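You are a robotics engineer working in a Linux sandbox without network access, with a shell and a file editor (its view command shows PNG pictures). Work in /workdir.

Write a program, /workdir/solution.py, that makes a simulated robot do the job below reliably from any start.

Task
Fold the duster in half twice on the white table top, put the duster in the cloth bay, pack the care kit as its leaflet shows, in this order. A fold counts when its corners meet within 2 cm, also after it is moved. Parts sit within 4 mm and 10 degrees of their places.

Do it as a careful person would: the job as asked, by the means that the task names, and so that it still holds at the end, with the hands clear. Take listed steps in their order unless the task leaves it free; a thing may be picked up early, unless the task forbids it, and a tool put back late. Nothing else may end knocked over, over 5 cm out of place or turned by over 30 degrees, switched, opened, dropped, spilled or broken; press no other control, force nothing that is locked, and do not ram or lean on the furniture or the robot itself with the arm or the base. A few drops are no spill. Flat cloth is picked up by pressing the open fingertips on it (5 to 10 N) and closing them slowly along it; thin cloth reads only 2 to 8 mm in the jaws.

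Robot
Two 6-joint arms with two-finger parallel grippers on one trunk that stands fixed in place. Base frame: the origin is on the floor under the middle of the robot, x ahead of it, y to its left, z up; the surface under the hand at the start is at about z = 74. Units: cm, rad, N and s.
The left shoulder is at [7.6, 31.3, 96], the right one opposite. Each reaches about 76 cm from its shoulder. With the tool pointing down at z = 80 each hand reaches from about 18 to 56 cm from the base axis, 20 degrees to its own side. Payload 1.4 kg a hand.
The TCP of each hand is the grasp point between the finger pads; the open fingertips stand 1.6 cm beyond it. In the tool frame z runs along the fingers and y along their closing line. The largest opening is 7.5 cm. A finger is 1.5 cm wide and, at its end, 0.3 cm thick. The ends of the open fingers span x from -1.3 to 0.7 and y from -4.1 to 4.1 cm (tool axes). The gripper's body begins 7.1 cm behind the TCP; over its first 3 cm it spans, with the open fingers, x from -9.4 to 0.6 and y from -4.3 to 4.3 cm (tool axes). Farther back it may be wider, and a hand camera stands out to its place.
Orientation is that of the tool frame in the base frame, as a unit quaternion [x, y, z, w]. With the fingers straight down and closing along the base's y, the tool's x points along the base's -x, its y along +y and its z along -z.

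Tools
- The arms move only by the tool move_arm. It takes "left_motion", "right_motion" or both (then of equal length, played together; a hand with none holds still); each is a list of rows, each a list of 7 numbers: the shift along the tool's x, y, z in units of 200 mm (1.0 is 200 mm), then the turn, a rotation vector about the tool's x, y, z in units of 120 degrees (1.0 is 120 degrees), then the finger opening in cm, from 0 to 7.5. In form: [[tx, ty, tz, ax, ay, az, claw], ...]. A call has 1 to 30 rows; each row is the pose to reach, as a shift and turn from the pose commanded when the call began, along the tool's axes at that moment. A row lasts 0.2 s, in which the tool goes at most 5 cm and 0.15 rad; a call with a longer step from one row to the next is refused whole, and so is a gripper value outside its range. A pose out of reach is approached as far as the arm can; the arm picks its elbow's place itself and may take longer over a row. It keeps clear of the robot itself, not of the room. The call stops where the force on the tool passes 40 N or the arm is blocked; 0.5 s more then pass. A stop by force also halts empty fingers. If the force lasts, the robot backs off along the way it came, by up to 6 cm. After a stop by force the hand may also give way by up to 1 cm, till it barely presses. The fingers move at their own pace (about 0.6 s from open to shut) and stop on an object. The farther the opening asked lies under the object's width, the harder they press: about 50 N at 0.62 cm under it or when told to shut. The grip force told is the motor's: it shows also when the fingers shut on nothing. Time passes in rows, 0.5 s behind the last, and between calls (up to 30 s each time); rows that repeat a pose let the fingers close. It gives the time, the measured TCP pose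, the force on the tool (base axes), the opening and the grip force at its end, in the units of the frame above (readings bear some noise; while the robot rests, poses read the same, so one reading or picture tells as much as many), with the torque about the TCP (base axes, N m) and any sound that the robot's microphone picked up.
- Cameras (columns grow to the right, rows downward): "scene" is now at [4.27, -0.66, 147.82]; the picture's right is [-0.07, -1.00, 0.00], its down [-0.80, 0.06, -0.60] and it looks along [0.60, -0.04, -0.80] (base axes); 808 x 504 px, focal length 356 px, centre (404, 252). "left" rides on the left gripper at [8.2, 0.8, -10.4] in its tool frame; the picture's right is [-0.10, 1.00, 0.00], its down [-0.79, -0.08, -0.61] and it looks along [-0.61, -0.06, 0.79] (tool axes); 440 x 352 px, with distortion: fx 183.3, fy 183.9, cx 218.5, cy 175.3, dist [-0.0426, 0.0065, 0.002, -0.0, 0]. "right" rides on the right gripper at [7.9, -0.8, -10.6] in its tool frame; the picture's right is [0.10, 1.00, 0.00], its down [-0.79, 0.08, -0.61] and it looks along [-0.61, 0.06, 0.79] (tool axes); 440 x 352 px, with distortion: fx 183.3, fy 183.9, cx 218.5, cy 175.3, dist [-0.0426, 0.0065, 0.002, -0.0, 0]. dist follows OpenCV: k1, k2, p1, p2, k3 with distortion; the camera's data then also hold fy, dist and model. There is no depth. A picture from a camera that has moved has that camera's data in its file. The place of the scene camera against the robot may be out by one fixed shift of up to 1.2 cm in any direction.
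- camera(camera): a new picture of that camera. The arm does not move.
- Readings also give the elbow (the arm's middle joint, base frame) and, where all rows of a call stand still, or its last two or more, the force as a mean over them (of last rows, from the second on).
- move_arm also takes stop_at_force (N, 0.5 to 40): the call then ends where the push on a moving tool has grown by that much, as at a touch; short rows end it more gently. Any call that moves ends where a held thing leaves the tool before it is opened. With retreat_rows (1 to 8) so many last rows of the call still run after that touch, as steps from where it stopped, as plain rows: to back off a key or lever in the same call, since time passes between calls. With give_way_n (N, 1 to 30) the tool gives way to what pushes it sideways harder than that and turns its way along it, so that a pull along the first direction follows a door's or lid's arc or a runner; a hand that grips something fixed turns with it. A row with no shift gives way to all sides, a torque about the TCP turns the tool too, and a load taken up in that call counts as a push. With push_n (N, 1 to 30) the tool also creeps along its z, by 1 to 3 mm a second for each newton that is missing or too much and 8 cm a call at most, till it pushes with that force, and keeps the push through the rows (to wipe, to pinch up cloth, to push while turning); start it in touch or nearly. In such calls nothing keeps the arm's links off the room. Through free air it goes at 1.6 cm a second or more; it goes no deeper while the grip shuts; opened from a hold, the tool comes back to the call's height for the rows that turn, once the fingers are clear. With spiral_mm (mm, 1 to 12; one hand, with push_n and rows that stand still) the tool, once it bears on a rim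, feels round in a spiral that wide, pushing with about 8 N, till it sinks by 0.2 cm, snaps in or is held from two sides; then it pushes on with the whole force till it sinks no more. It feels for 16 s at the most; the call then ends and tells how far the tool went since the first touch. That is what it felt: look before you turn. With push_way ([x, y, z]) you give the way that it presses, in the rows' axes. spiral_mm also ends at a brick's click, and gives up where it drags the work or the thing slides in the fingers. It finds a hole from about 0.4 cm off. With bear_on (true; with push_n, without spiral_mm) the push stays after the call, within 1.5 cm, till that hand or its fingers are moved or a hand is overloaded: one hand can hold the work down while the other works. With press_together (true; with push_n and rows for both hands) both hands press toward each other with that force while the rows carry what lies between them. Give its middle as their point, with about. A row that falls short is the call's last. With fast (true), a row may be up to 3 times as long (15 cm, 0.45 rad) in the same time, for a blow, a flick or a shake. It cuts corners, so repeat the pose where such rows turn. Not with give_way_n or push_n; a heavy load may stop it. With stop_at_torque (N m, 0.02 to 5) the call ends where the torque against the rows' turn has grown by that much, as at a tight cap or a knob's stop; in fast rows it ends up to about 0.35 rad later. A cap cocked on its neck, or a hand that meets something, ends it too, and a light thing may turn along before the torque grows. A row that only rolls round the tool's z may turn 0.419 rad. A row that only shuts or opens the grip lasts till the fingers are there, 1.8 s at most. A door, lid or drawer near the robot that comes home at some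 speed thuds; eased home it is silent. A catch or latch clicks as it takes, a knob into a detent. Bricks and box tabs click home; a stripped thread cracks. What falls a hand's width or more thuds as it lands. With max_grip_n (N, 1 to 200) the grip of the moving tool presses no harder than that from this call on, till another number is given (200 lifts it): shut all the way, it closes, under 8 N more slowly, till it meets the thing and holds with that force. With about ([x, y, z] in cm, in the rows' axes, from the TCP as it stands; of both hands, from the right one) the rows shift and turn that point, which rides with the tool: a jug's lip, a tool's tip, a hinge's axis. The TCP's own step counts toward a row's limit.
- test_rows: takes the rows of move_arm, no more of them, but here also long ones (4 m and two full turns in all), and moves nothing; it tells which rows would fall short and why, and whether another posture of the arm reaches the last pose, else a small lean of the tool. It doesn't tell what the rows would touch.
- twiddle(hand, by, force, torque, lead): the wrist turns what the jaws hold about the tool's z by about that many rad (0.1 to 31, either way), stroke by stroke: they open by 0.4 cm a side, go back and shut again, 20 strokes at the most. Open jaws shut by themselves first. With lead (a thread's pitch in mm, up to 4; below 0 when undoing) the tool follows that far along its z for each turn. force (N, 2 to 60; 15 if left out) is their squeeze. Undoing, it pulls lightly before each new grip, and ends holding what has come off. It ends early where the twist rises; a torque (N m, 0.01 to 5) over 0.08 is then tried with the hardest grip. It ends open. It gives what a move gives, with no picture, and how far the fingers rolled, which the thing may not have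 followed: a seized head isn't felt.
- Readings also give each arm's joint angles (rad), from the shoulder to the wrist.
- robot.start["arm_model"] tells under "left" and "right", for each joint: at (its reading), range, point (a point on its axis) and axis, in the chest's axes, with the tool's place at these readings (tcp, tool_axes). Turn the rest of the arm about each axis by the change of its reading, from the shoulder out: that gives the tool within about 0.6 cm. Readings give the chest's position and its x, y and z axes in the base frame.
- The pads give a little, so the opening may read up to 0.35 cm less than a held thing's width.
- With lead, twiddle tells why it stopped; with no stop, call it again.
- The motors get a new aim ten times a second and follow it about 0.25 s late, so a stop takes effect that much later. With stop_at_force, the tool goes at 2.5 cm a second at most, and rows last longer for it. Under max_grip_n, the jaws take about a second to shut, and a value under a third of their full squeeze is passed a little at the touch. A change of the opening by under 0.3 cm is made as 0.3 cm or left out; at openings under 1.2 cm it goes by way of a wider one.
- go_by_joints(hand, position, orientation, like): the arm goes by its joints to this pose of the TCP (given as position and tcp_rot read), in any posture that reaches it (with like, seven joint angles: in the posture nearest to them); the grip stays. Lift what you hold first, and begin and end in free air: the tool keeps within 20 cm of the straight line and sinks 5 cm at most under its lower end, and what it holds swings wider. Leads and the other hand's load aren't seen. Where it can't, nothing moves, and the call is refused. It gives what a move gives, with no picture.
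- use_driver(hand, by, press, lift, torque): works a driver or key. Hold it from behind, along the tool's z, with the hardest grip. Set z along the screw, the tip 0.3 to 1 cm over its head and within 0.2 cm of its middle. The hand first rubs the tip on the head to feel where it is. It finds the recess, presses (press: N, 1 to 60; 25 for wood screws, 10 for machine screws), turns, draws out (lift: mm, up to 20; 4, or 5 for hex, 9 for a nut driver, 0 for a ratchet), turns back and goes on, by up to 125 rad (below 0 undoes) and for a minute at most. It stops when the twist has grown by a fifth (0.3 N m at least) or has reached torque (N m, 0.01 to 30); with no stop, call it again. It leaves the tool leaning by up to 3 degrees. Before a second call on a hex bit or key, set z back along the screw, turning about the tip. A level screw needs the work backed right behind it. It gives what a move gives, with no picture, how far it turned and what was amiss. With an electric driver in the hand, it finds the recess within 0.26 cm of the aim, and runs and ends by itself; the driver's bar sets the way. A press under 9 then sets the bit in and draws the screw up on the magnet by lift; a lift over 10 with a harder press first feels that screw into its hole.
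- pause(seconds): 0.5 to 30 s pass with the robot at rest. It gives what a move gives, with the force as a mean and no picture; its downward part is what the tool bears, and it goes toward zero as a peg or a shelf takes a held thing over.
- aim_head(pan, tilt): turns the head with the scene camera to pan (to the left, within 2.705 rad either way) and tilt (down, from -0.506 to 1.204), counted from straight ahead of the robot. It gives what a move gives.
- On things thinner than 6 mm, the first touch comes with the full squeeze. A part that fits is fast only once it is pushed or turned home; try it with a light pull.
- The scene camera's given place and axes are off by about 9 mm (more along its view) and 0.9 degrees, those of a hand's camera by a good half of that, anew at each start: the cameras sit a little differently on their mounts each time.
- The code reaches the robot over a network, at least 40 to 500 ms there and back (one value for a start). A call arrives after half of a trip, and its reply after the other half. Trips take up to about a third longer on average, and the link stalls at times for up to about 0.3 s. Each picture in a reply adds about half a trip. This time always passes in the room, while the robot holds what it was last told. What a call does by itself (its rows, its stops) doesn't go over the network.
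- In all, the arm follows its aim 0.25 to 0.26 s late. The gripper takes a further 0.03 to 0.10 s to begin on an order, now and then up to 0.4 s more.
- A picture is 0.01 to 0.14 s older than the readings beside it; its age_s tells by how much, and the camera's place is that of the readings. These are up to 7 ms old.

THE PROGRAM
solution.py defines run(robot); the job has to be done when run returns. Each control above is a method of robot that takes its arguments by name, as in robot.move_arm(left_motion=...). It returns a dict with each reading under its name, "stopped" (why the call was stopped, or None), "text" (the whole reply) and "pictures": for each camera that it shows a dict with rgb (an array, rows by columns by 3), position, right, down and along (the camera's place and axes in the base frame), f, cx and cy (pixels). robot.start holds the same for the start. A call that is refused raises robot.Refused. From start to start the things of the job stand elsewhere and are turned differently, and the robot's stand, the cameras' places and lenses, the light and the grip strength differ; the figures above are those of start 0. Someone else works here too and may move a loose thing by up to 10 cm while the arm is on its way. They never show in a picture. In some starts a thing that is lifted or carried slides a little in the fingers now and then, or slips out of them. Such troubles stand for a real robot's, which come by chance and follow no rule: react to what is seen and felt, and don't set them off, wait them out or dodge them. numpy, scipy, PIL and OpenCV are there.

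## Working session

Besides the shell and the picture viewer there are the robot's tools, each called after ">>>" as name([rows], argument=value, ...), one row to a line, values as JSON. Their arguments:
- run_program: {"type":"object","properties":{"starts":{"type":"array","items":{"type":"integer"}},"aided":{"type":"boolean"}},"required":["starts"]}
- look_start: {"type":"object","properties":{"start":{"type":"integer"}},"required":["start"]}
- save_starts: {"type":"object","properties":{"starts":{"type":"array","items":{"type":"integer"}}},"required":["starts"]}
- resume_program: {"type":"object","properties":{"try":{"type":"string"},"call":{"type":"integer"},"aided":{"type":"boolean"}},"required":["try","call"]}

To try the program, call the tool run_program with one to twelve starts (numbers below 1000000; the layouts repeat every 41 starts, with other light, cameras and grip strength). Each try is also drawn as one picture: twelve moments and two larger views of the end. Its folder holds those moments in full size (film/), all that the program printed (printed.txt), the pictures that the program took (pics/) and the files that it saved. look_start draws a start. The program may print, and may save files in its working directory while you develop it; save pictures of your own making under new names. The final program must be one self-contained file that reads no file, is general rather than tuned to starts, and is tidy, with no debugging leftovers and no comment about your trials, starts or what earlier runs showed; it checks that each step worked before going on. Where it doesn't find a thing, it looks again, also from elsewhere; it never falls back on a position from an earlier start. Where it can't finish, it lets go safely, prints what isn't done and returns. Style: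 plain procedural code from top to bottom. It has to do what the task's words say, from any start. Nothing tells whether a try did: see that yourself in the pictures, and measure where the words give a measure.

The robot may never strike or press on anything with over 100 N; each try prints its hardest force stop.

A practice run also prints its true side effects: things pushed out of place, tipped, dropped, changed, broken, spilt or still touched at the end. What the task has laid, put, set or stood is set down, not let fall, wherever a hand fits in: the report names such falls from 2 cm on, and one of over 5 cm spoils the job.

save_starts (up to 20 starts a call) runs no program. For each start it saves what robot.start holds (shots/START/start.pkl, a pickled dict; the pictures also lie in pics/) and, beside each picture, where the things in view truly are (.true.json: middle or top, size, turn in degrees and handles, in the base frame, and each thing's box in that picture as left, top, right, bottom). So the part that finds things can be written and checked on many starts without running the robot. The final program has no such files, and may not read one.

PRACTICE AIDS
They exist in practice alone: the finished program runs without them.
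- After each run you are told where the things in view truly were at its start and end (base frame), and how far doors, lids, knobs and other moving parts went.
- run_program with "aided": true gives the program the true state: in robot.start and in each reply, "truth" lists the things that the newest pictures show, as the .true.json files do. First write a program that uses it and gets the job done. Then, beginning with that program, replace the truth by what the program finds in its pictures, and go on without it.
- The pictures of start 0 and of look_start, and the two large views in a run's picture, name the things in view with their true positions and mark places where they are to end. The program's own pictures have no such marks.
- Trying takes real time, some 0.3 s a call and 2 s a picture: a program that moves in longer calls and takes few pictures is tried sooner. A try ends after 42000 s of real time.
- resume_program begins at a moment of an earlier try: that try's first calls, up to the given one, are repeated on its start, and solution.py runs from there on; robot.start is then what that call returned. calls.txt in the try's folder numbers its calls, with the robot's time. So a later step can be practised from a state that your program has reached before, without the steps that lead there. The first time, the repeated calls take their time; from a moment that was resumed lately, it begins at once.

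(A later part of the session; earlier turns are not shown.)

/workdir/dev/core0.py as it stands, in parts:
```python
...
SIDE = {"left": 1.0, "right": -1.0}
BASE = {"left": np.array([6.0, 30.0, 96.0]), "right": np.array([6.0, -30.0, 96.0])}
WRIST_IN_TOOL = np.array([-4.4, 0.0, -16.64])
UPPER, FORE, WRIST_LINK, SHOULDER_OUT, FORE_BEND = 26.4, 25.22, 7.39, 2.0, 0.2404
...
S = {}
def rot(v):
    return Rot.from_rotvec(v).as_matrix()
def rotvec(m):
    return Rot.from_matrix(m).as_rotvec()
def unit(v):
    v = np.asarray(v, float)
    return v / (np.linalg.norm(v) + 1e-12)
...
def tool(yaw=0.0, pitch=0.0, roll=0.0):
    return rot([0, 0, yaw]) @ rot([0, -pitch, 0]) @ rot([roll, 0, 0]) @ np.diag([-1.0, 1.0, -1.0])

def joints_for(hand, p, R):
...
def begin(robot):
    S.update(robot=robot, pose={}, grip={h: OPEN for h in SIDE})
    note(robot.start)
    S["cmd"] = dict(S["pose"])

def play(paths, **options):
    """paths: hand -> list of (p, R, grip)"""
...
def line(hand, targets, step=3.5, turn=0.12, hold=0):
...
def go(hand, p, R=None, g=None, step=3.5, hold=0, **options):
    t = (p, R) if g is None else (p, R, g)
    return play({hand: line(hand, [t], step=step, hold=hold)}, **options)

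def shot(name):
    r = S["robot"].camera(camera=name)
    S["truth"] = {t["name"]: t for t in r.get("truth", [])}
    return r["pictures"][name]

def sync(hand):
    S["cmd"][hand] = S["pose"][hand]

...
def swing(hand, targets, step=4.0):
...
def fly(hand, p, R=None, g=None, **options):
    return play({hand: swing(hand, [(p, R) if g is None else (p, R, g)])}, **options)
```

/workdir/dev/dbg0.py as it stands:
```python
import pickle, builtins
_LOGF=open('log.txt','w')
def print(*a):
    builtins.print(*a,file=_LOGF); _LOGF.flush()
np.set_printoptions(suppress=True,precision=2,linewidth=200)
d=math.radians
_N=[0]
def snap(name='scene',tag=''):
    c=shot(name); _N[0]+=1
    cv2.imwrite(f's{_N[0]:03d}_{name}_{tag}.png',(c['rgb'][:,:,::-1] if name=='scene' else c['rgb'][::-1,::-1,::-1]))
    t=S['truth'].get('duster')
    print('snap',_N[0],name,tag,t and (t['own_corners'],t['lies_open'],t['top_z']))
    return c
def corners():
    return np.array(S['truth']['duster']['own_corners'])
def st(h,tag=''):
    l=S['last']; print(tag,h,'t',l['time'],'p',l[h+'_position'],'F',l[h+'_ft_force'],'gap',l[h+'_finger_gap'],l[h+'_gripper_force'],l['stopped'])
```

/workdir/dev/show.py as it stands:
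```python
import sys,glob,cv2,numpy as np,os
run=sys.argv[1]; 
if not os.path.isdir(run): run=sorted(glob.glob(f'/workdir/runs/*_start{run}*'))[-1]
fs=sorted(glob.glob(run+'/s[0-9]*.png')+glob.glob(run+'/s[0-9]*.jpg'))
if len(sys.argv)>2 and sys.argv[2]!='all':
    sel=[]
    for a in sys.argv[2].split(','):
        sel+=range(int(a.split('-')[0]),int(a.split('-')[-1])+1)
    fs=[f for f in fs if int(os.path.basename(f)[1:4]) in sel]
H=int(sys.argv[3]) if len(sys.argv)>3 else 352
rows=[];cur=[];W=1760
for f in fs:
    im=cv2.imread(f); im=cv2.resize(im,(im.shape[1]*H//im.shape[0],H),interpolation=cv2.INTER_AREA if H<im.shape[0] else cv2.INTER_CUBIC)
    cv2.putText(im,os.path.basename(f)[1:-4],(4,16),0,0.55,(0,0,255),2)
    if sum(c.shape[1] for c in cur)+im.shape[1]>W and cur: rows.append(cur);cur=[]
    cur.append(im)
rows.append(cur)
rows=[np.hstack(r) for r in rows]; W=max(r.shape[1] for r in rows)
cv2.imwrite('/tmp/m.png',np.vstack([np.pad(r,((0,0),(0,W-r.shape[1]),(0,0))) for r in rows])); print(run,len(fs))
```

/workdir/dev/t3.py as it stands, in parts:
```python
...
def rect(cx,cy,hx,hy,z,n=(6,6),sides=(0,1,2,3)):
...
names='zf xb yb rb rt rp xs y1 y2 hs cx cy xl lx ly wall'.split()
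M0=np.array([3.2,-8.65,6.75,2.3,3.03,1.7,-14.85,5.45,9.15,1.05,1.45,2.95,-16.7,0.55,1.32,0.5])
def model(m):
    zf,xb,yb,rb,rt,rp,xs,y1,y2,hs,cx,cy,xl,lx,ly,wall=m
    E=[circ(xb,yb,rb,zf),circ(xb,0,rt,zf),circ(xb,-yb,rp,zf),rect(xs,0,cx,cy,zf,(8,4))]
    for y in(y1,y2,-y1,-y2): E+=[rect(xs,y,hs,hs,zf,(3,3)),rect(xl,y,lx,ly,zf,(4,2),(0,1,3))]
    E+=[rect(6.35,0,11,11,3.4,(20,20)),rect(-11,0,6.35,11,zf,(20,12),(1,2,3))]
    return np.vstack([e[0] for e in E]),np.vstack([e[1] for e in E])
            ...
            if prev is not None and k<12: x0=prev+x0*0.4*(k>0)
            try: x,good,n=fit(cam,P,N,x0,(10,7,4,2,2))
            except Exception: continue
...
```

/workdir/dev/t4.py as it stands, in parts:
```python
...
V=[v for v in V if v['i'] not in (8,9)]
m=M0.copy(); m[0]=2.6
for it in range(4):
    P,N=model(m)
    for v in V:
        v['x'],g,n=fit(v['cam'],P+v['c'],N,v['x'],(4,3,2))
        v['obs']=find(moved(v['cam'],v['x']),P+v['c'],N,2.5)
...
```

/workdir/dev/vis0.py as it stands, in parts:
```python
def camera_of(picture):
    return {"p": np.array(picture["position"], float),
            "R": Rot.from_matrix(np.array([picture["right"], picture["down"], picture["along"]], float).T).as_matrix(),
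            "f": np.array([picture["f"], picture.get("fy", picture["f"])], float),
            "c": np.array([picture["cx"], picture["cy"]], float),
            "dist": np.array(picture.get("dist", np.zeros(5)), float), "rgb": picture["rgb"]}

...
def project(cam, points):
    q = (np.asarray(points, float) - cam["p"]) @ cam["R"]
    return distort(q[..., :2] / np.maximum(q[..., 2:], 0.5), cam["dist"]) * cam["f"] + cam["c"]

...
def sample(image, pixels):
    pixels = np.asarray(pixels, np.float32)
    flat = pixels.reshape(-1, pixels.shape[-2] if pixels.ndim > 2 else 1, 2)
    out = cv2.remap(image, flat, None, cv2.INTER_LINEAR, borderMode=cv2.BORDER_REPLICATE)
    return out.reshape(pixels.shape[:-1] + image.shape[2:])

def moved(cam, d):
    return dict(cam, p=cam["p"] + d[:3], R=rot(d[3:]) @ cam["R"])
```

View /tmp/m.png

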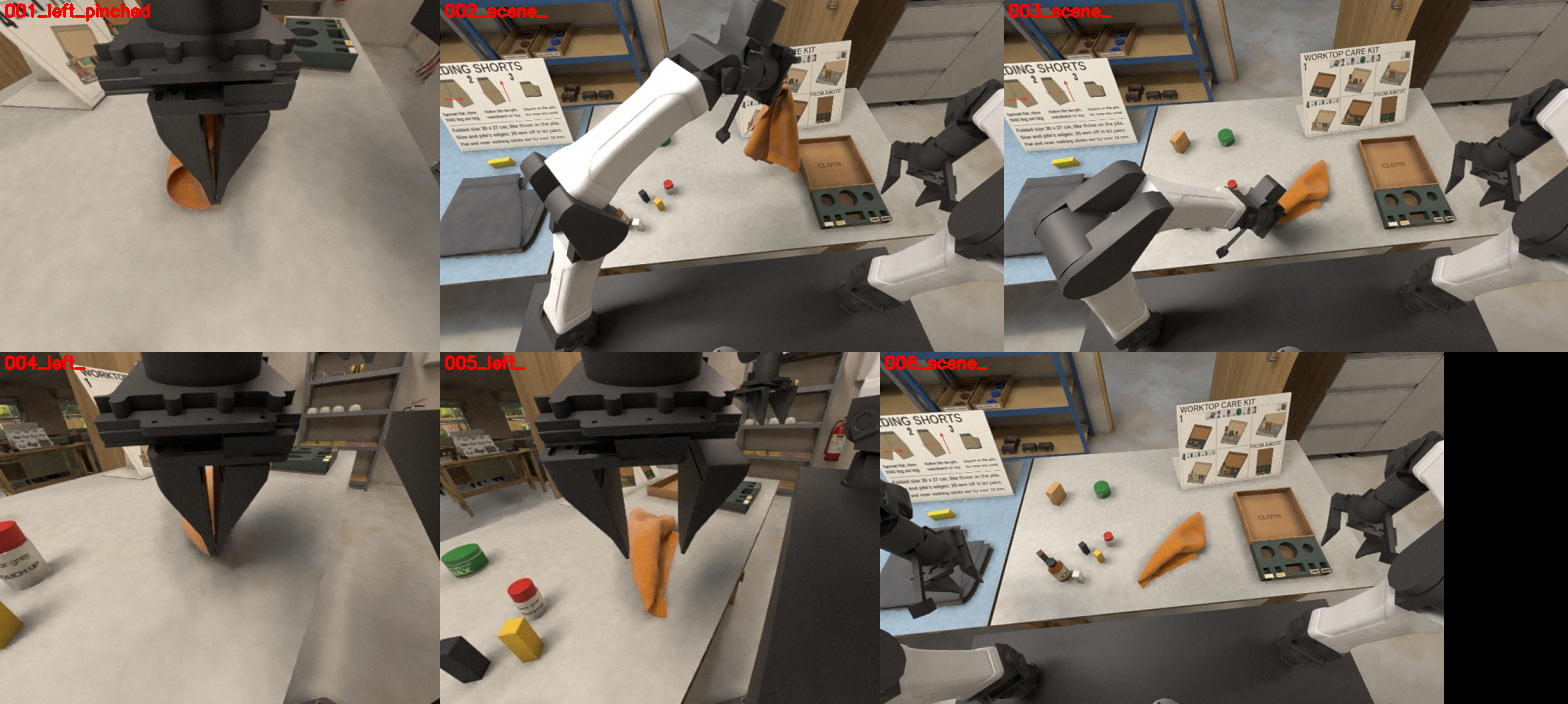

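```bash
cd /workdir/dev
cat > t5.py <<'E'
exec(open('core0.py').read()); exec(open('vis0.py').read())
import pickle
ims=[]
for s in (0,5):
    L=pickle.load(open(f'../runs/005_start{s}/log.pkl','rb'))
    for h in ('right','left'):
        ls=[l for l in L if l['hand']==h]
        a=[l for l in ls if not l['tag']][-1]; b=[l for l in ls if l['tag']][-1]
        row=[]
        for l in (a,b):
            cam=camera_of(l['cam']); p=np.array(l['last'][h+'_position']);R=Rot.from_quat(l['last'][h+'_tcp_rot']).as_matrix(); g=l['last'][h+'_finger_gap']
            im=cv2.resize(cam['rgb'][130:200,150:290,::-1],None,fx=6,fy=6,interpolation=cv2.INTER_CUBIC)
            for sg in(1,-1):
                for t in ([0,0,0],[0.7,0,1.6],[0,0,1.6],[-1.3,0,1.6]):
                    u=(project(cam,p+R@(np.array(t)+[0,sg*g/2,0]))-[150,130]+.5)*6
                    cv2.circle(im,tuple(u.astype(int).tolist()),2,(0,0,255),-1)
            row.append(im)
            print(h,R.T@(cam['p']-p),(R.T@cam['R']).round(3).tolist(),g)
        ims.append(np.hstack(row))
cv2.imwrite('/tmp/m.png',np.vstack(ims))
E
python3 t5.py
```

```text
right [  7.945555    -0.79683322 -10.63938967] [[0.095, -0.787, -0.61], [0.995, 0.075, 0.058], [0.0, -0.613, 0.79]] 7.49
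right [  7.96409556  -0.76802721 -10.63376773] [[0.096, -0.786, -0.61], [0.995, 0.075, 0.06], [-0.001, -0.613, 0.79]] 0.0
left [  8.14583161   0.8376171  -10.49129282] [[-0.099, -0.786, -0.61], [0.995, -0.078, -0.06], [-0.001, -0.613, 0.79]] 7.49
left [  8.16662578   0.84392239 -10.48807982] [[-0.097, -0.786, -0.611], [0.995, -0.077, -0.06], [0.0, -0.614, 0.789]] 0.0
right [  7.917049    -0.78550082 -10.6355735 ] [[0.097, -0.785, -0.611], [0.995, 0.078, 0.059], [0.001, -0.614, 0.789]] 7.5
right [  7.92848288  -0.77711697 -10.62848288] [[0.096, -0.787, -0.609], [0.995, 0.076, 0.058], [0.0, -0.612, 0.791]] 0.0
left [  7.91863464   0.84341278 -10.6464304 ] [[-0.098, -0.785, -0.611], [0.995, -0.077, -0.061], [0.001, -0.614, 0.789]] 7.5
left [  7.92578546   0.77690632 -10.6611651 ] [[-0.097, -0.787, -0.61], [0.995, -0.077, -0.059], [-0.001, -0.612, 0.791]] 0.0
```

View /tmp/m.png

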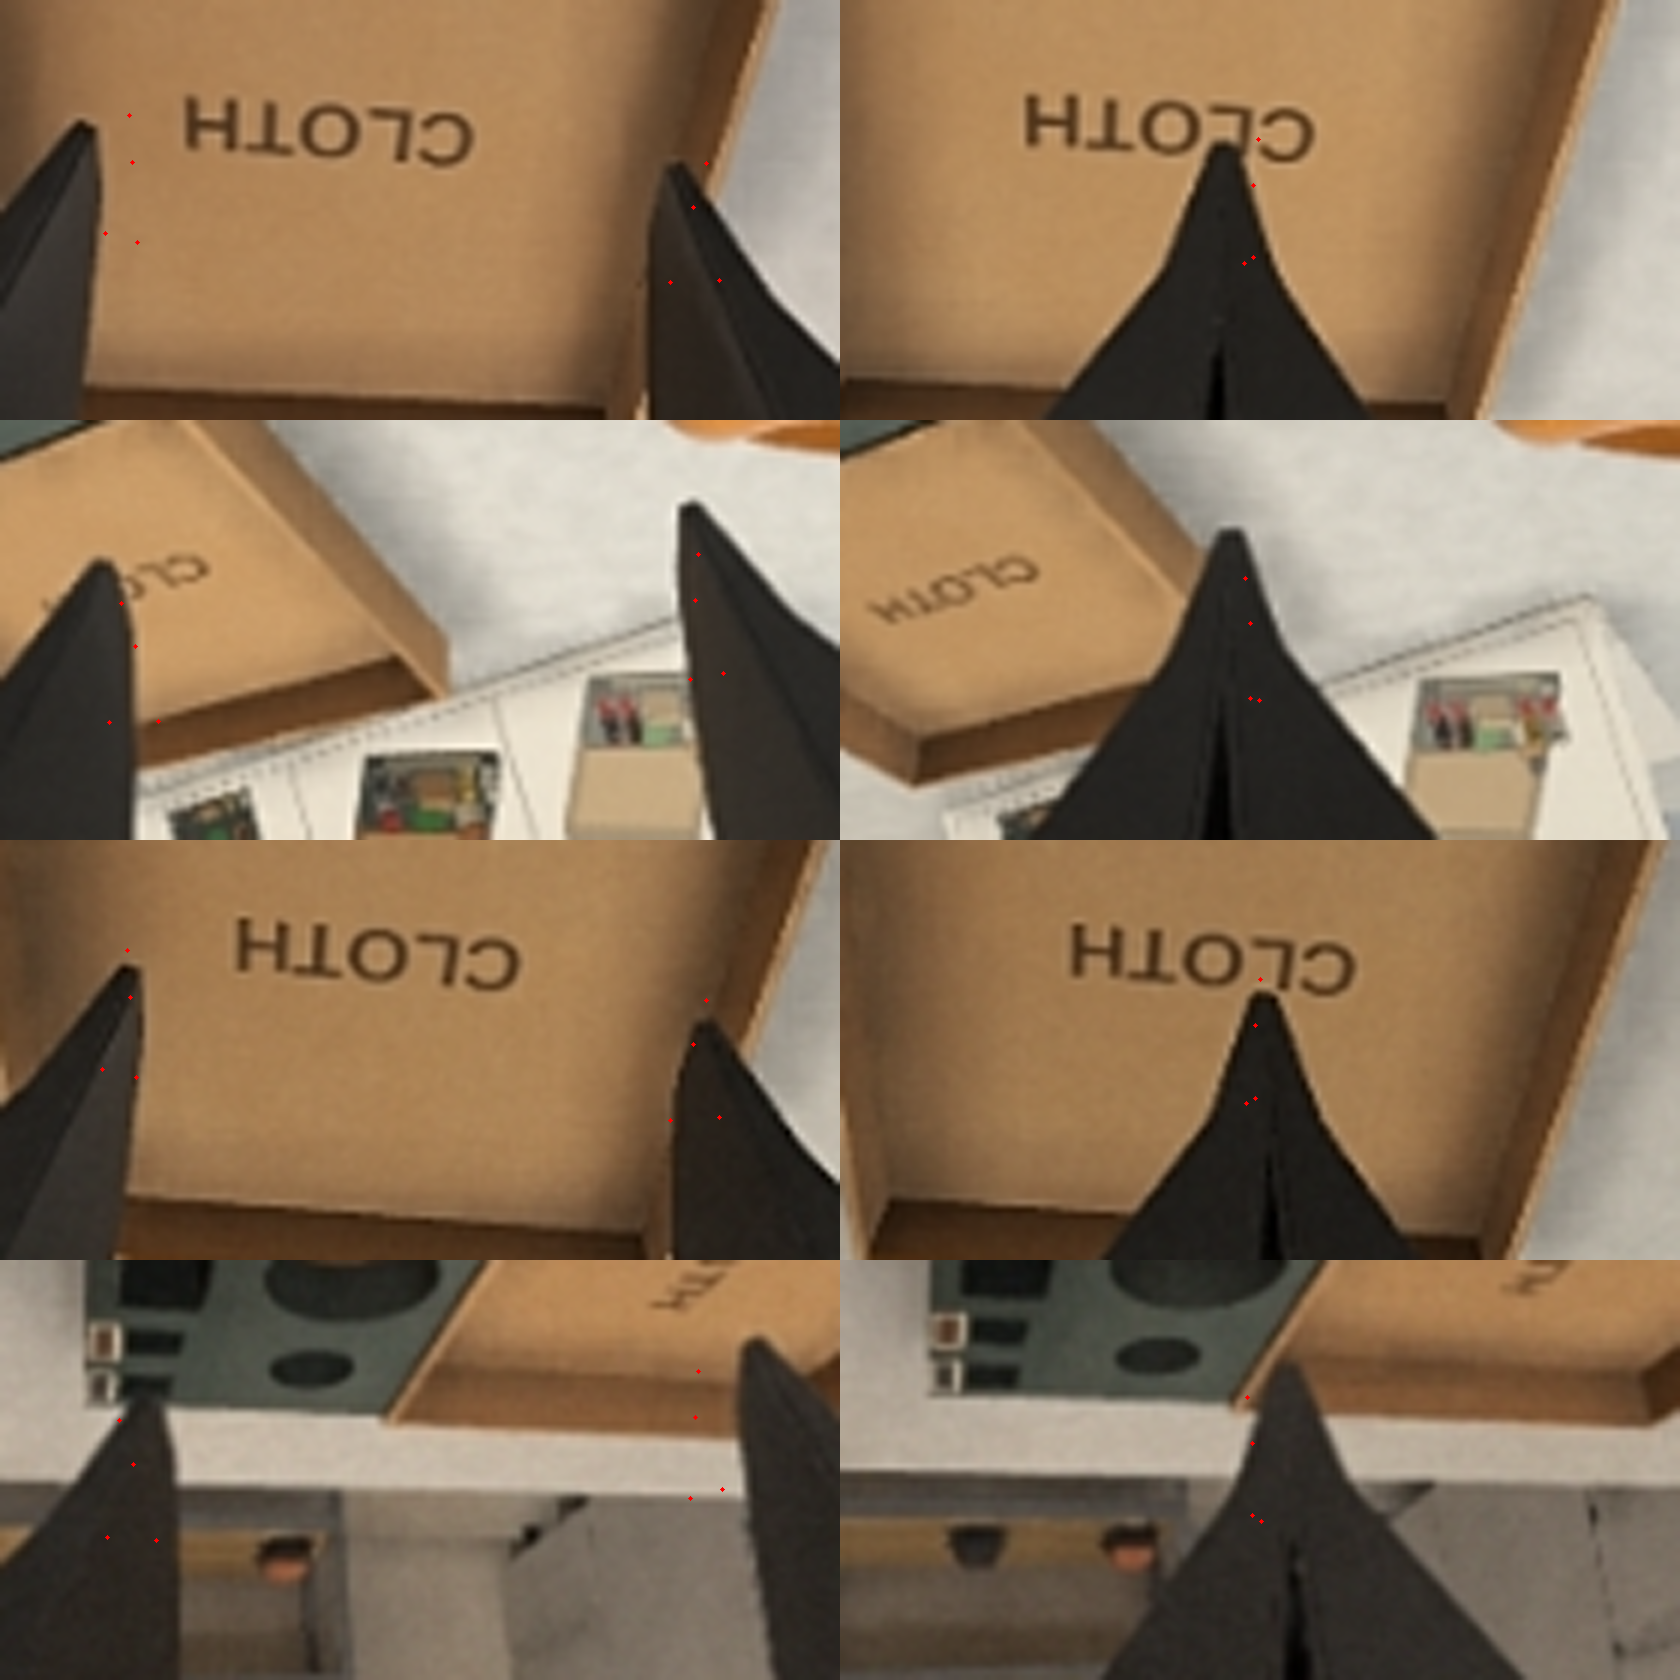

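```bash
cd /workdir/dev; cat > t6.py <<'E'
exec(open('core0.py').read()); exec(open('vis0.py').read())
import pickle
from scipy.optimize import least_squares
np.set_printoptions(suppress=True,precision=2,linewidth=200)
res=[];acc={}
for s in range(31):
    d=pickle.load(open(f'../shots/{s}/start.pkl','rb'))
    for h in SIDE:
        cam=camera_of(d['pictures'][h]); p=np.array(d[h+'_position']);R=Rot.from_quat(d[h+'_tcp_rot']).as_matrix()
        cam=dict(cam,p=R.T@(cam['p']-p),R=R.T@cam['R'])
        g=cv2.resize(cam['rgb'].max(2),None,fx=4,fy=4,interpolation=cv2.INTER_CUBIC)
        tips=[]
        for sg in(1,-1):
            u=project(cam,[0.6,sg*3.87,1.6]); u4=((u+.5)*4).astype(int)
            roi=g[u4[1]-70:u4[1]+90,u4[0]-70:u4[0]+70]
            lo=np.percentile(roi,8);hi=np.percentile(roi[:40],50)
            n,lab,stt,_=cv2.connectedComponentsWithStats((roi<(lo+hi)/2).astype(np.uint8))
            k=1+np.argmax(stt[1:,4]); ys,xs=np.nonzero(lab==k)
            if ys.min()<3 or hi<110: break
            tips.append((np.array([xs[ys<ys.min()+4].mean(),ys.min()-.5])+u4-70+.5)/4-.5)
        if len(tips)<2: continue
        r=least_squares(lambda x:(project(dict(cam,p=cam['p']+x),[[0.6,3.87,1.6],[0.6,-3.87,1.6]])-tips).ravel(),np.zeros(3))
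        if abs(r.fun).max()<1 and abs(r.x).max()<1.5:
            res.append(r.x); c=dict(cam,p=cam['p']+r.x)
            acc.setdefault(h,[]).append(c)
res=np.array(res);print(len(res),res.mean(0),np.median(res,0),res.std(0),abs(res).max(0))
pickle.dump(acc,open('/tmp/acc.pkl','wb'))
k=40;ims=[]
for h in SIDE:
  row=[]
  for sg in(1,-1):
    Z,X=np.meshgrid(-8+np.arange(10*k)/k,-10+np.arange(11*k+20)/k,indexing='ij')
    im=np.median([sample(c['rgb'],project(c,np.stack([X,0*X+sg*3.75,Z],-1))) for c in acc[h]],0).astype(np.uint8)
    im=(np.sqrt(im/255)*255).astype(np.uint8)
    for a in range(12): cv2.line(im,(a*k,0),(a*k,999),(255,0,0) if a!=10 else (0,0,255),1); cv2.line(im,(0,a*k),(999,a*k),(255,0,0) if a!=8 else (0,0,255),1)
    row.append(im)
  Z,Y=np.meshgrid(-8+np.arange(10*k)/k,-8+np.arange(16*k)/k,indexing='ij')
  im=np.median([sample(c['rgb'],project(c,np.stack([0*Y+0.6,Y,Z],-1))) for c in acc[h]],0).astype(np.uint8)
  im=(np.sqrt(im/255)*255).astype(np.uint8)
  for a in range(16): cv2.line(im,(a*k,0),(a*k,999),(255,0,0) if a!=8 else (0,0,255),1); cv2.line(im,(0,a*k),(999,a*k),(255,0,0) if a!=8 else (0,0,255),1)
  ims.append(np.hstack(row+[im]))
cv2.imwrite('/tmp/m.png',np.vstack(ims))
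E
python3 t6.py
```

```text
40 [-0.17 -0.01  0.25] [-0.16 -0.05  0.11] [0.4  0.3  0.55] [1.   0.65 1.48]
```

View /tmp/m.png

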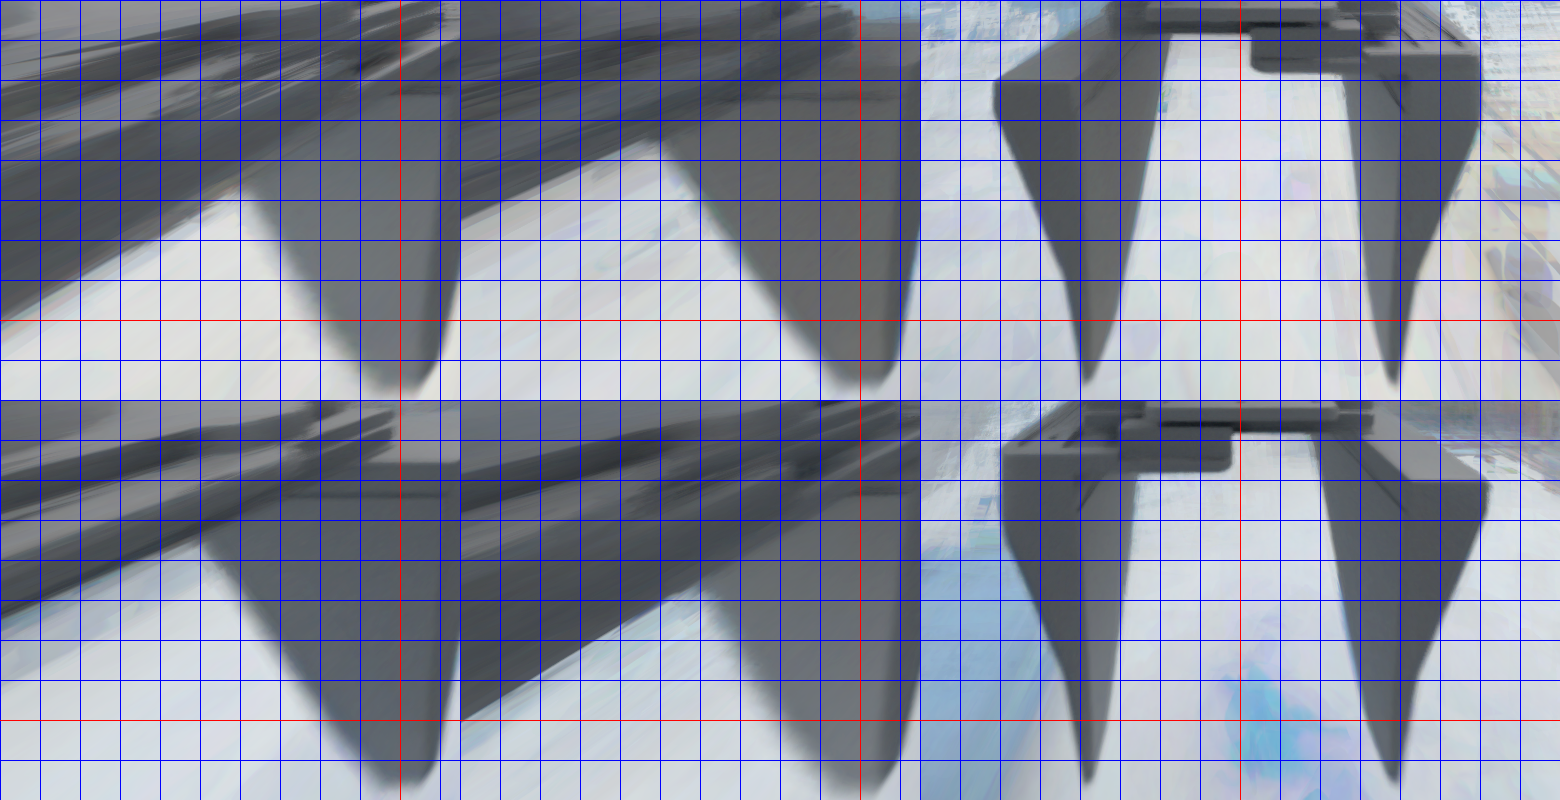

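```bash
cd /workdir/dev; python3 - <<'E'
s=open('t3.py').read()
s=s.replace("M0=np.array([3.2,-8.65,6.75,2.3,3.03,1.7,-14.85,5.45,9.15,1.05,1.45,2.95,-16.7,0.55,1.32,0.5])","M0=np.array([3.2,-8.7,6.8,2.3,3.0,1.7,-14.93,5.44,9.13,1.02,1.43,2.96,-16.75,0.55,1.32,0.5])")
s=s.replace("zf,xb,yb,rb,rt,rp,xs,y1,y2,hs,cx,cy,xl,lx,ly,wall=m","zf,xb,yb,rb,rt,rp,xs,y1,y2,hs,cx,cy,xl,lx,ly,wall=m; lx=.55")
s=s.replace("E+=[rect(6.35,0,11,11,3.4,(20,20)),","E+=[rect(6.35,0,11,11,3.4,(20,20),(0,1,3)),rect(6.35,0,11-wall,11-wall,3.4,(20,20)),")
s=s.replace("(10,7,4,2,2)","(10,7,4,2,1.5)")
open('t3.py','w').write(s)
s=open('t4.py').read()
s=s.replace("m[0]=2.6","").replace("(4,3,2)","(2,1.5)").replace("N,2.5)","N,1.5)").replace("for v in V:\n    l=v","for v in V[:0]:\n    l=v")
open('t4.py','w').write(s)
E
python3 t3.py >/dev/null; python3 t4.py
cat > t7.py <<'E'
from t3 import *
V=pickle.load(open('/tmp/V2.pkl','rb'))
def fk(q,hand='right'):
    Rz=rot([0,0,q[0]]); p=BASE[hand]+Rz@[SHOULDER_OUT,0,0]
    p=p+Rz@rot([0,q[1],0])@[0,0,UPPER]; p=p+Rz@rot([0,q[1]+q[2]-FORE_BEND,0])@[0,0,FORE]
    aim=q[1]+q[2]+q[3]; p=p+Rz@rot([0,aim,0])@[0,0,WRIST_LINK]
    R=Rz@rot([0,aim-math.pi,0])@rot([q[4],0,0])@np.diag([-1.,1,-1])@rot([0,0,q[5]])
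    return p-R@WRIST_IN_TOOL,R
for s in (0,1,5):
    W=[v for v in V if v['s']==s]
    def res(x):
        out=[]
        for v in W:
            l=v['l']['last'];p=np.array(l['right_position']);R=Rot.from_quat(l['right_tcp_rot']).as_matrix()
            q=joints_for('right',p,R); p1,R1=fk(q+x[:6])
            cam=v['cam']; cp=p1+R1@(R.T@(cam['p']-p)+x[6:9]); cR=R1@rot(x[9:12])@R.T@cam['R']
            t=moved(cam,v['x']); 
            look=p+[0,0,-6]; loc=t['R'].T@(look-t['p'])
            out.append(np.r_[(cp+cR@loc-look)/0.15,np.degrees(rotvec(cR@t['R'].T))/0.4])
        return np.r_[np.ravel(out),x[:6]/0.04,x[6:9]/0.4,x[9:]/0.006]
    r=least_squares(res,np.zeros(12),loss='soft_l1')
    print(s,'joints',np.degrees(r.x[:6]),'mount',r.x[6:9],np.degrees(r.x[9:]))
    print(np.c_[[v['i'] for v in W],r.fun[:-12].reshape(-1,6)*([.15]*3+[.4]*3)])
E
python3 t7.py
```

```text
{'zf': 3.012, 'xb': -8.685, 'yb': 6.805, 'rb': 2.309, 'rt': 3.008, 'rp': 1.709, 'xs': -14.913, 'y1': 5.444, 'y2': 9.134, 'hs': 1.015, 'cx': 1.422, 'cy': 2.965, 'xl': -16.723, 'lx': 0.55, 'ly': 1.315, 'wall': 0.4} 0.1218888132020293 0.931988551178956
{'zf': 2.969, 'xb': -8.665, 'yb': 6.805, 'rb': 2.309, 'rt': 3.008, 'rp': 1.71, 'xs': -14.892, 'y1': 5.445, 'y2': 9.136, 'hs': 1.015, 'cx': 1.421, 'cy': 2.968, 'xl': -16.702, 'lx': 0.55, 'ly': 1.318, 'wall': 0.402} 0.09776609879776259 0.9340036091776232
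{'zf': 2.962, 'xb': -8.661, 'yb': 6.805, 'rb': 2.31, 'rt': 3.008, 'rp': 1.71, 'xs': -14.888, 'y1': 5.446, 'y2': 9.136, 'hs': 1.014, 'cx': 1.421, 'cy': 2.97, 'xl': -16.698, 'lx': 0.55, 'ly': 1.319, 'wall': 0.403} 0.09600734869242233 0.9386290839205638
{'zf': 2.961, 'xb': -8.659, 'yb': 6.805, 'rb': 2.31, 'rt': 3.008, 'rp': 1.71, 'xs': -14.886, 'y1': 5.446, 'y2': 9.137, 'hs': 1.014, 'cx': 1.421, 'cy': 2.969, 'xl': -16.696, 'lx': 0.55, 'ly': 1.321, 'wall': 0.404} 0.0956979741755053 0.9382842509603073
0 joints [-0.85  1.1  -1.15  1.61  2.83 -1.35] mount [ 0.16  0.34 -0.38] [-0.11 -0.7  -0.07]
[[ 0.   -0.05 -0.02 -0.04  0.   -0.04 -0.05]
 [ 1.   -0.01 -0.   -0.03 -0.1  -0.18 -0.05]
 [ 2.   -0.03 -0.2  -0.01 -0.11 -0.22  0.06]
 [ 3.   -0.02  0.27  0.02  0.22 -0.22  0.1 ]
 [ 4.   -0.05 -0.    0.08 -0.19 -0.23 -0.12]
 [ 5.   -0.04 -0.22  0.07 -0.   -0.18 -0.12]
 [ 6.    0.02  0.12  0.17 -0.3  -0.05  0.03]
 [ 7.   -0.01 -0.23  0.16  0.32  0.17 -0.16]
 [10.   -0.13  0.07 -0.15  0.14  0.54  0.1 ]
 [11.    0.1   0.   -0.04  1.21  0.73  0.5 ]
 [12.   -0.04 -0.2   0.01 -0.12 -0.23 -0.19]
 [13.   -0.05  0.21 -0.01 -0.31 -0.14  0.14]
 [14.    0.11 -0.05 -0.06 -0.27  0.43 -0.13]
 [15.   -0.14  0.51 -0.04  0.57 -0.02  0.16]
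 [16.   -0.04 -0.06 -0.03  0.06 -0.13 -0.03]]
1 joints [ 0.4   0.15 -0.43  1.06 -0.55  1.38] mount [ 0.11 -0.37 -0.63] [ 0.33 -0.09  0.07]
[[ 0.   -0.08  0.02 -0.01  0.13 -0.11 -0.  ]
 [ 1.   -0.03 -0.06 -0.02  0.08 -0.31 -0.08]
 [ 2.   -0.01 -0.22  0.05 -0.15 -0.07  0.01]
 [ 3.    0.02  0.14 -0.19  0.01  2.3   0.11]
 [ 4.   -0.06 -0.03  0.04 -0.08 -0.24 -0.11]
 [ 5.   -0.05 -0.25  0.07 -0.15 -0.32 -0.12]
 [ 6.   -0.01 -0.07  0.06 -0.1   0.02 -0.06]
 [ 7.   -0.06 -0.31  0.11  0.09  0.19 -0.13]
 [10.    0.42  0.07 -0.92  0.14  5.77  0.14]
 [11.    0.2   0.27 -0.18 -0.05  2.12  0.17]
 [12.   -0.   -0.13  0.06 -0.17 -0.41  0.01]
 [13.   -0.05  0.13  0.01  0.04 -0.18  0.16]
 [14.   -0.27  0.44  0.03  0.75  0.01  0.17]
 [15.   -0.07 -0.02  0.    0.14 -0.13  0.  ]]
5 joints [-0.37 -0.27  0.34 -0.1   1.02 -1.02] mount [ 0.33 -0.05 -0.5 ] [-0.13 -0.03 -0.01]
[[ 0.   -0.02  0.01  0.   -0.07 -0.07 -0.07]
 [ 1.    0.01 -0.09  0.03 -0.05 -0.16 -0.02]
 [ 2.   -0.06 -0.13  0.09 -0.18  0.   -0.03]
 [ 3.    0.01  0.1  -0.04  0.09 -0.12  0.12]
 [ 4.   -0.02 -0.06 -0.04 -0.14 -0.13 -0.01]
 [ 5.   -0.07 -0.08  0.06 -0.1  -0.09 -0.13]
 [ 6.    0.03  0.03 -0.06 -0.1   0.23  0.05]
 [ 7.   -0.   -0.03  0.05  0.09  0.52 -0.11]
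 [10.    0.15  0.08 -0.2   0.38  2.52  0.06]
 [11.   -0.05  0.09  0.09  0.06 -0.04 -0.2 ]
 [12.   -0.05 -0.22  0.07 -0.29 -0.11 -0.03]
 [13.    0.07  0.14  0.01 -0.    0.03  0.2 ]
 [14.   -0.02  0.18 -0.15  0.38  0.2   0.12]
 [15.    0.    0.01  0.   -0.02 -0.07 -0.02]]
```

```bash
cd /workdir/dev
cat > t8.py <<'E'
exec(open('core0.py').read()); exec(open('vis0.py').read())
import pickle,json,collections
np.set_printoptions(suppress=True,precision=2,linewidth=200)
D=collections.defaultdict(list);crops=[]
for s in range(31):
    d=pickle.load(open(f'../shots/{s}/start.pkl','rb'))
    cam=camera_of(d['pictures']['scene']); T={t['name']:t for t in json.load(open(f'../shots/{s}/pics/000_scene.true.json'))['things']}
    tab=np.array(T['care kit caddy']['centre'][:2])+[12.9,32.5]
    X,Y=np.meshgrid(np.arange(-25,10,1.),np.arange(-15,45,1.))
    px=sample(cam['rgb'],project(cam,np.stack([X+tab[0],Y+tab[1],0*X+74],-1))).reshape(-1,3).astype(float)
    w=np.median(px[px.min(1)>np.percentile(px.min(1),40)],0); D['white'].append(w)
    row=[]
    for n in ['worktop oil bottle','green beeswax tin','touch up pot','cork block','brown filler stick','black filler stick','white filler stick','yellow filler stick','duster']:
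        if n in T and 'box' in T[n]:
            b=T[n]['box']; c=((b[0]+b[2])//2,(b[1]+b[3])//2)
            row.append(cv2.getRectSubPix(cam['rgb'],(48,48),c))
        else: row.append(np.zeros((48,48,3),np.uint8))
    crops.append(np.vstack(row))
print(np.array(D['white']).T)
cv2.imwrite('/tmp/m.png',cv2.resize(np.hstack(crops[:15]),None,fx=2.4,fy=2.4,interpolation=cv2.INTER_CUBIC)[:,:,::-1])
E
python3 t8.py
```

```text
[[182. 189. 202. 224. 169. 203. 183. 194. 172. 191. 193. 172. 179. 163. 215. 201. 205. 201. 235. 214. 191. 215. 180. 194. 178. 189. 181. 210. 218. 167. 174.]
 [178. 180. 199. 200. 167. 195. 187. 181. 166. 189. 188. 160. 173. 155. 201. 183. 199. 195. 212. 209. 172. 201. 176. 186. 168. 182. 184. 193. 208. 166. 166.]
 [165. 165. 187. 176. 156. 182. 184. 169. 156. 185. 184. 149. 164. 147. 190. 160. 193. 181. 189. 198. 154. 187. 170. 164. 158. 174. 181. 179. 199. 164. 160.]]
```

View /tmp/m.png

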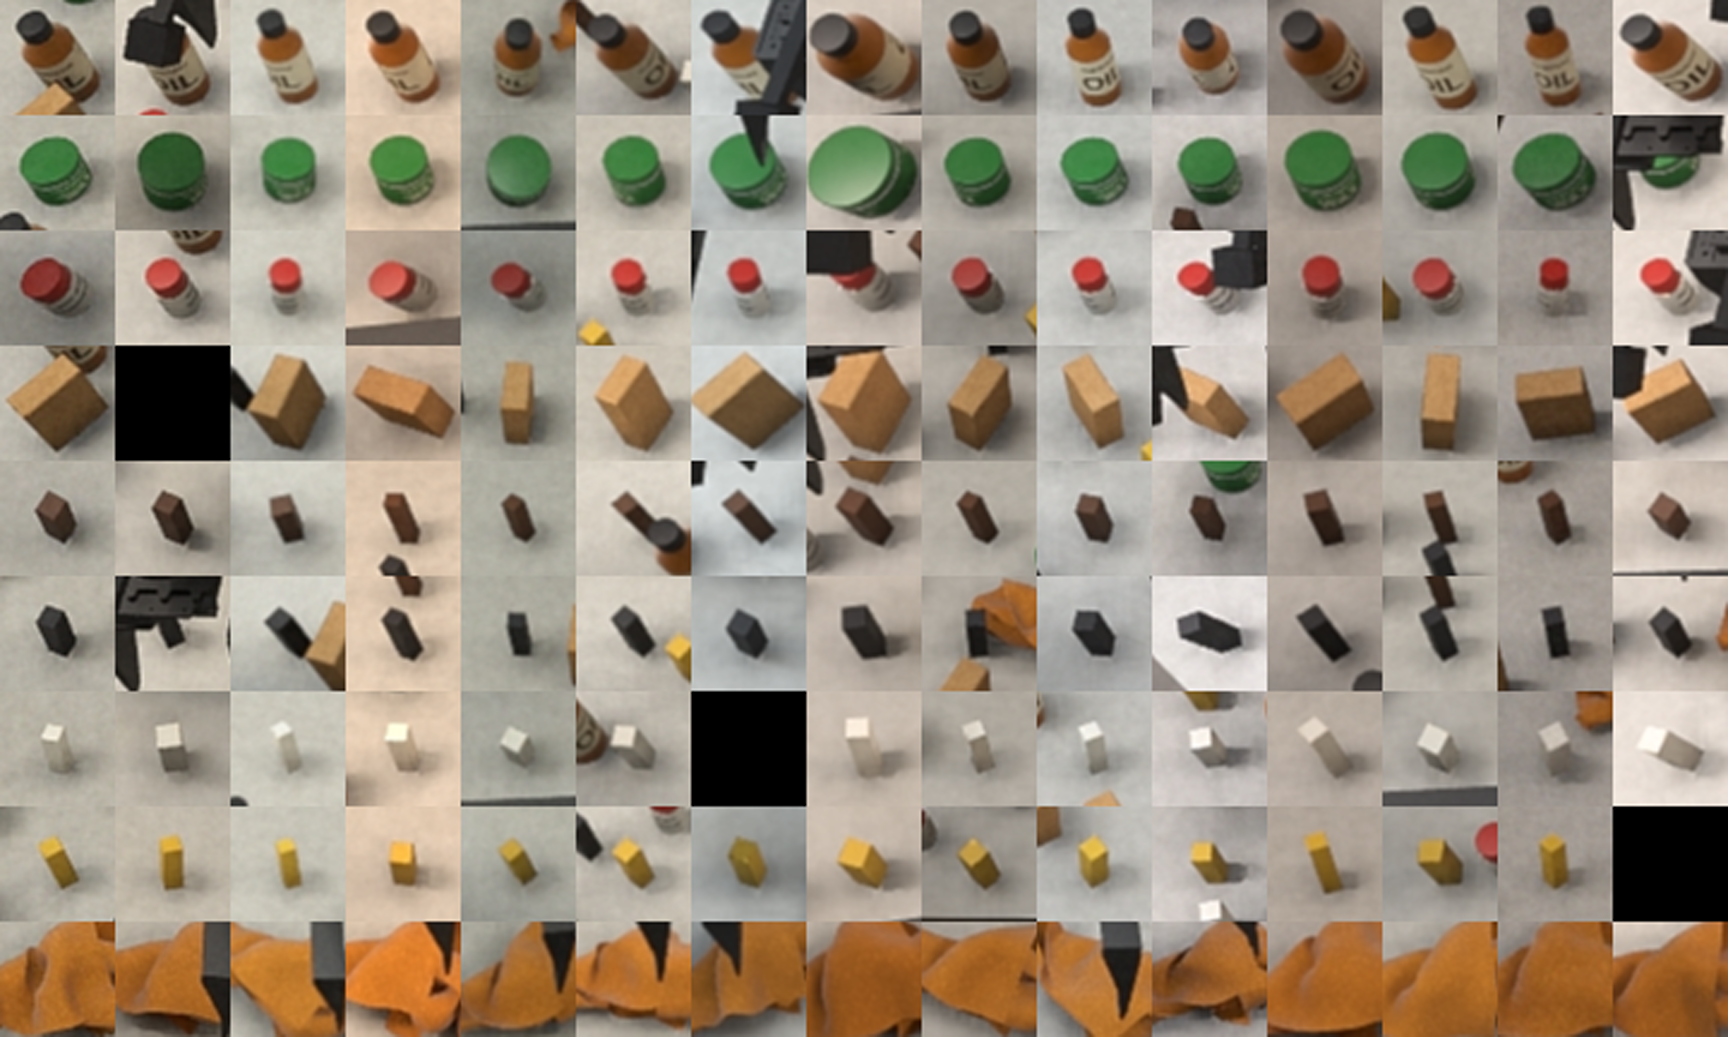

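```bash
cd /workdir/dev; cat >> dbg0.py <<'E'
def top(tag='',name='scene',k=8,xr=(15,65),yr=(-40,15)):
    cam=camera_of(shot(name)); _N[0]+=1
    X,Y=np.meshgrid(xr[1]-np.arange((xr[1]-xr[0])*k)/k,yr[1]-np.arange((yr[1]-yr[0])*k)/k,indexing='ij')
    im=sample(cam['rgb'],project(cam,np.stack([X,Y,0*X+74.2],-1)))[:,:,::-1].copy()
    t=S['truth'].get('duster')
    if t:
        for i,c in enumerate(t['own_corners']): cv2.putText(im,str(i),(int((yr[1]-c[1])*k)-4,int((xr[1]-c[0])*k)+4),0,0.5,(255,0,0),1)
    cv2.imwrite(f's{_N[0]:03d}_{tag}.png',im)
    print('top',_N[0],tag,t and (t['own_corners'],t['lies_open'],t['top_z']))
    return cam
E
cat > cl0.py <<'E'
def touch(h):
    p,R=S['pose'][h]
    go(h,[p[0],p[1],74.3],step=0.5,stop_at_force=4)
def pinch(hs,w=3.0,f=6):
    play({h:swing(h,[([*xy,86],R,w),([*xy,77.3],R)]) for h,(xy,R) in hs.items()})
    for h,(xy,R) in hs.items():
        touch(h); st(h,'touch')
        p,R=S['cmd'][h]
        rows=[(p,R,w)]*2+[(p,R,g) for g in np.arange(w,0.3,-0.4)]+[(p,R,0)]*3
        r=play({h:rows},push_n=f); st(h,'pinch')
        if r['stopped']: p,R=S['cmd'][h]; play({h:[(p,R,0)]*4},push_n=f); st(h,'pinch2')
        go(h,p+[0,0,4]); sync(h); st(h,'up')
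def both(L,Rr,step=2.5,**o):
    n=len(L); pl=[];pr=[]
    save=dict(S['cmd'])
    for a,b in zip(L,Rr):
        k=max(len(line('left',[a],step=step)),len(line('right',[b],step=step)))
        for h,t,pp in(('left',a,pl),('right',b,pr)):
            p0,R0=S['cmd'][h]; R1=R0 if t[1] is None else t[1]; w=rotvec(R0.T@R1); g=t[2] if len(t)>2 else S['grip'][h]
            pp+=[(p0+(np.array(t[0])-p0)*i/k,R0@rot(w*i/k),g) for i in range(1,k+1)]
            S['cmd'][h]=(np.array(t[0],float),R1)
    S['cmd']=save
    return play({'left':pl,'right':pr},**o)
def park(hs=('left','right')):
    play({h:swing(h,[([*S['cmd'][h][0][:2],max(92,S['cmd'][h][0][2])],None),([25,SIDE[h]*46,97],tool(SIDE[h]*0.5))]) for h in hs})
def release(hs,g=3.0):
    play({h:line(h,[(None,None,g)],hold=2) for h in hs})
    play({h:line(h,[(S['cmd'][h][0]+[0,0,8],None)]) for h in hs})
def stretch(y0,z,x,RL,RR,d0):
    both([([x,y0+d0/2,z],RL)],[([x,y0-d0/2,z],RR)])
    for k in range(1,9):
        dd=d0+2*k
        both([([x,y0+dd/2,z],RL)],[([x,y0-dd/2,z],RR)])
        m=np.linalg.norm(S['pose']['left'][0]-S['pose']['right'][0]); l=S['last']
        print('stretch',dd,round(m,2),l['left_ft_force'],l['right_ft_force'],l['left_finger_gap'],l['right_finger_gap'])
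        if dd-m>1.5: break
    return m
E
cat > e2.py <<'E'
def run(robot):
    begin(robot)
    S['truth']={t['name']:t for t in robot.start['truth']}
    C=corners()
    park(['right'])
    robot.aim_head(pan=-0.2,tilt=1.1)
    c=C[3][:2]+unit(np.array(S['truth']['duster']['centre'][:2])-C[3][:2])*0.5
    pinch({'left':(c,tool(d(-70)))},3)
    fly('left',[36,-22,112],tool(d(-55),d(60))); snap()
    play({'left':swing('left',[([36,-24,106],tool(d(-55),d(50))),([36,-17,96],tool(d(-55),d(35))),([36,-9,88],tool(d(-55),d(30)))],step=2.5)}); top('tent')
    fly('left',[36,0,80],tool(d(-55),d(20))); top('kite')
    C=corners()
    c=C[1][:2]+unit(C[0][:2]-C[1][:2])*3+unit(np.array([36,0])-C[1][:2])*1.0
    pinch({'right':(c,tool(d(60)))},3); snap('right')
    RL,RR=tool(d(-45),d(30)),tool(d(45),d(30))
    m=stretch(-14,98,45,RL,RR,24); snap()
    y0=-14
    both([([x,y0+m/2,z],RL) for x,z in((46,93),(42,87),(30,78))],[([x,y0-m/2,z],RR) for x,z in((46,93),(42,87),(30,78))]); top('laid')
    release(SIDE); park(); top('free')
E
cat core0.py vis0.py dbg0.py cl0.py e2.py > ../solution.py
```

```text
(no output)
```

>>> run_program(starts=[5], aided=true)

```text
start 5: the program ran to its end; ended at 54 s after 29 calls; force stops 0; side effects: none; picture: runs/008_start5/film.png
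truly, at the start (base frame, cm): duster middle [45.0, -14.4, 76.0], its own corners [[39.8, -17.1, 74.1], [48.6, -24.8, 74.1], [41.0, -18.5, 78.3], [42.2, -1.1, 74.1]], 21% lying open; white table top top [56.0, -12.0, 74.0], turned -90.0 degrees; cloth bay top [49.5, -44.5, 74.4], turned -90.0 degrees; worktop oil bottle middle [34.1, 28.6, 79.6], turned 174.0 degrees; green beeswax tin middle [67.2, 16.9, 76.3], turned 47.0 degrees; touch up pot middle [44.4, 13.7, 76.9], turned -108.0 degrees; cork block middle [65.6, 33.7, 77.7], turned 153.0 degrees; brown filler stick middle [40.1, 34.7, 77.0], turned 42.0 degrees; white filler stick middle [31.9, 22.8, 77.0], turned -10.0 degrees; black filler stick middle [41.8, 21.8, 77.0], turned 137.0 degrees; yellow filler stick middle [38.3, 16.8, 77.0], turned 135.0 degrees; folded shorts middle [41.0, 68.8, 76.4], turned -89.0 degrees; folded shorts middle [40.4, 67.9, 74.8], turned -91.0 degrees; care kit caddy middle [43.1, -44.5, 75.7], turned -90.0 degrees
truly, at the end (base frame, cm): duster middle [35.5, -17.2, 75.0], its own corners [[44.4, -16.1, 74.0], [37.9, -28.1, 74.1], [49.7, -14.8, 74.1], [27.7, -1.9, 74.1]], 44% lying open; white table top top [56.0, -12.0, 74.0], turned -90.0 degrees; cloth bay top [49.5, -44.5, 74.4], turned -90.0 degrees; worktop oil bottle middle [34.1, 28.6, 79.6], turned 174.0 degrees; green beeswax tin middle [67.2, 16.9, 76.3], turned 47.0 degrees; touch up pot middle [44.4, 13.7, 76.9], turned -108.0 degrees; cork block middle [65.6, 33.7, 77.7], turned 153.0 degrees; brown filler stick middle [40.1, 34.7, 77.0], turned 42.0 degrees; white filler stick middle [31.9, 22.8, 77.0], turned -10.0 degrees; black filler stick middle [41.8, 21.8, 77.0], turned 137.0 degrees; yellow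 filler stick middle [38.3, 16.8, 77.0], turned 135.0 degrees; care kit caddy middle [43.1, -44.5, 75.7], turned -90.0 degrees; folded shorts middle [41.0, 68.8, 76.4], turned -89.0 degrees; folded shorts middle [40.4, 67.9, 74.8], turned -91.0 degrees
```

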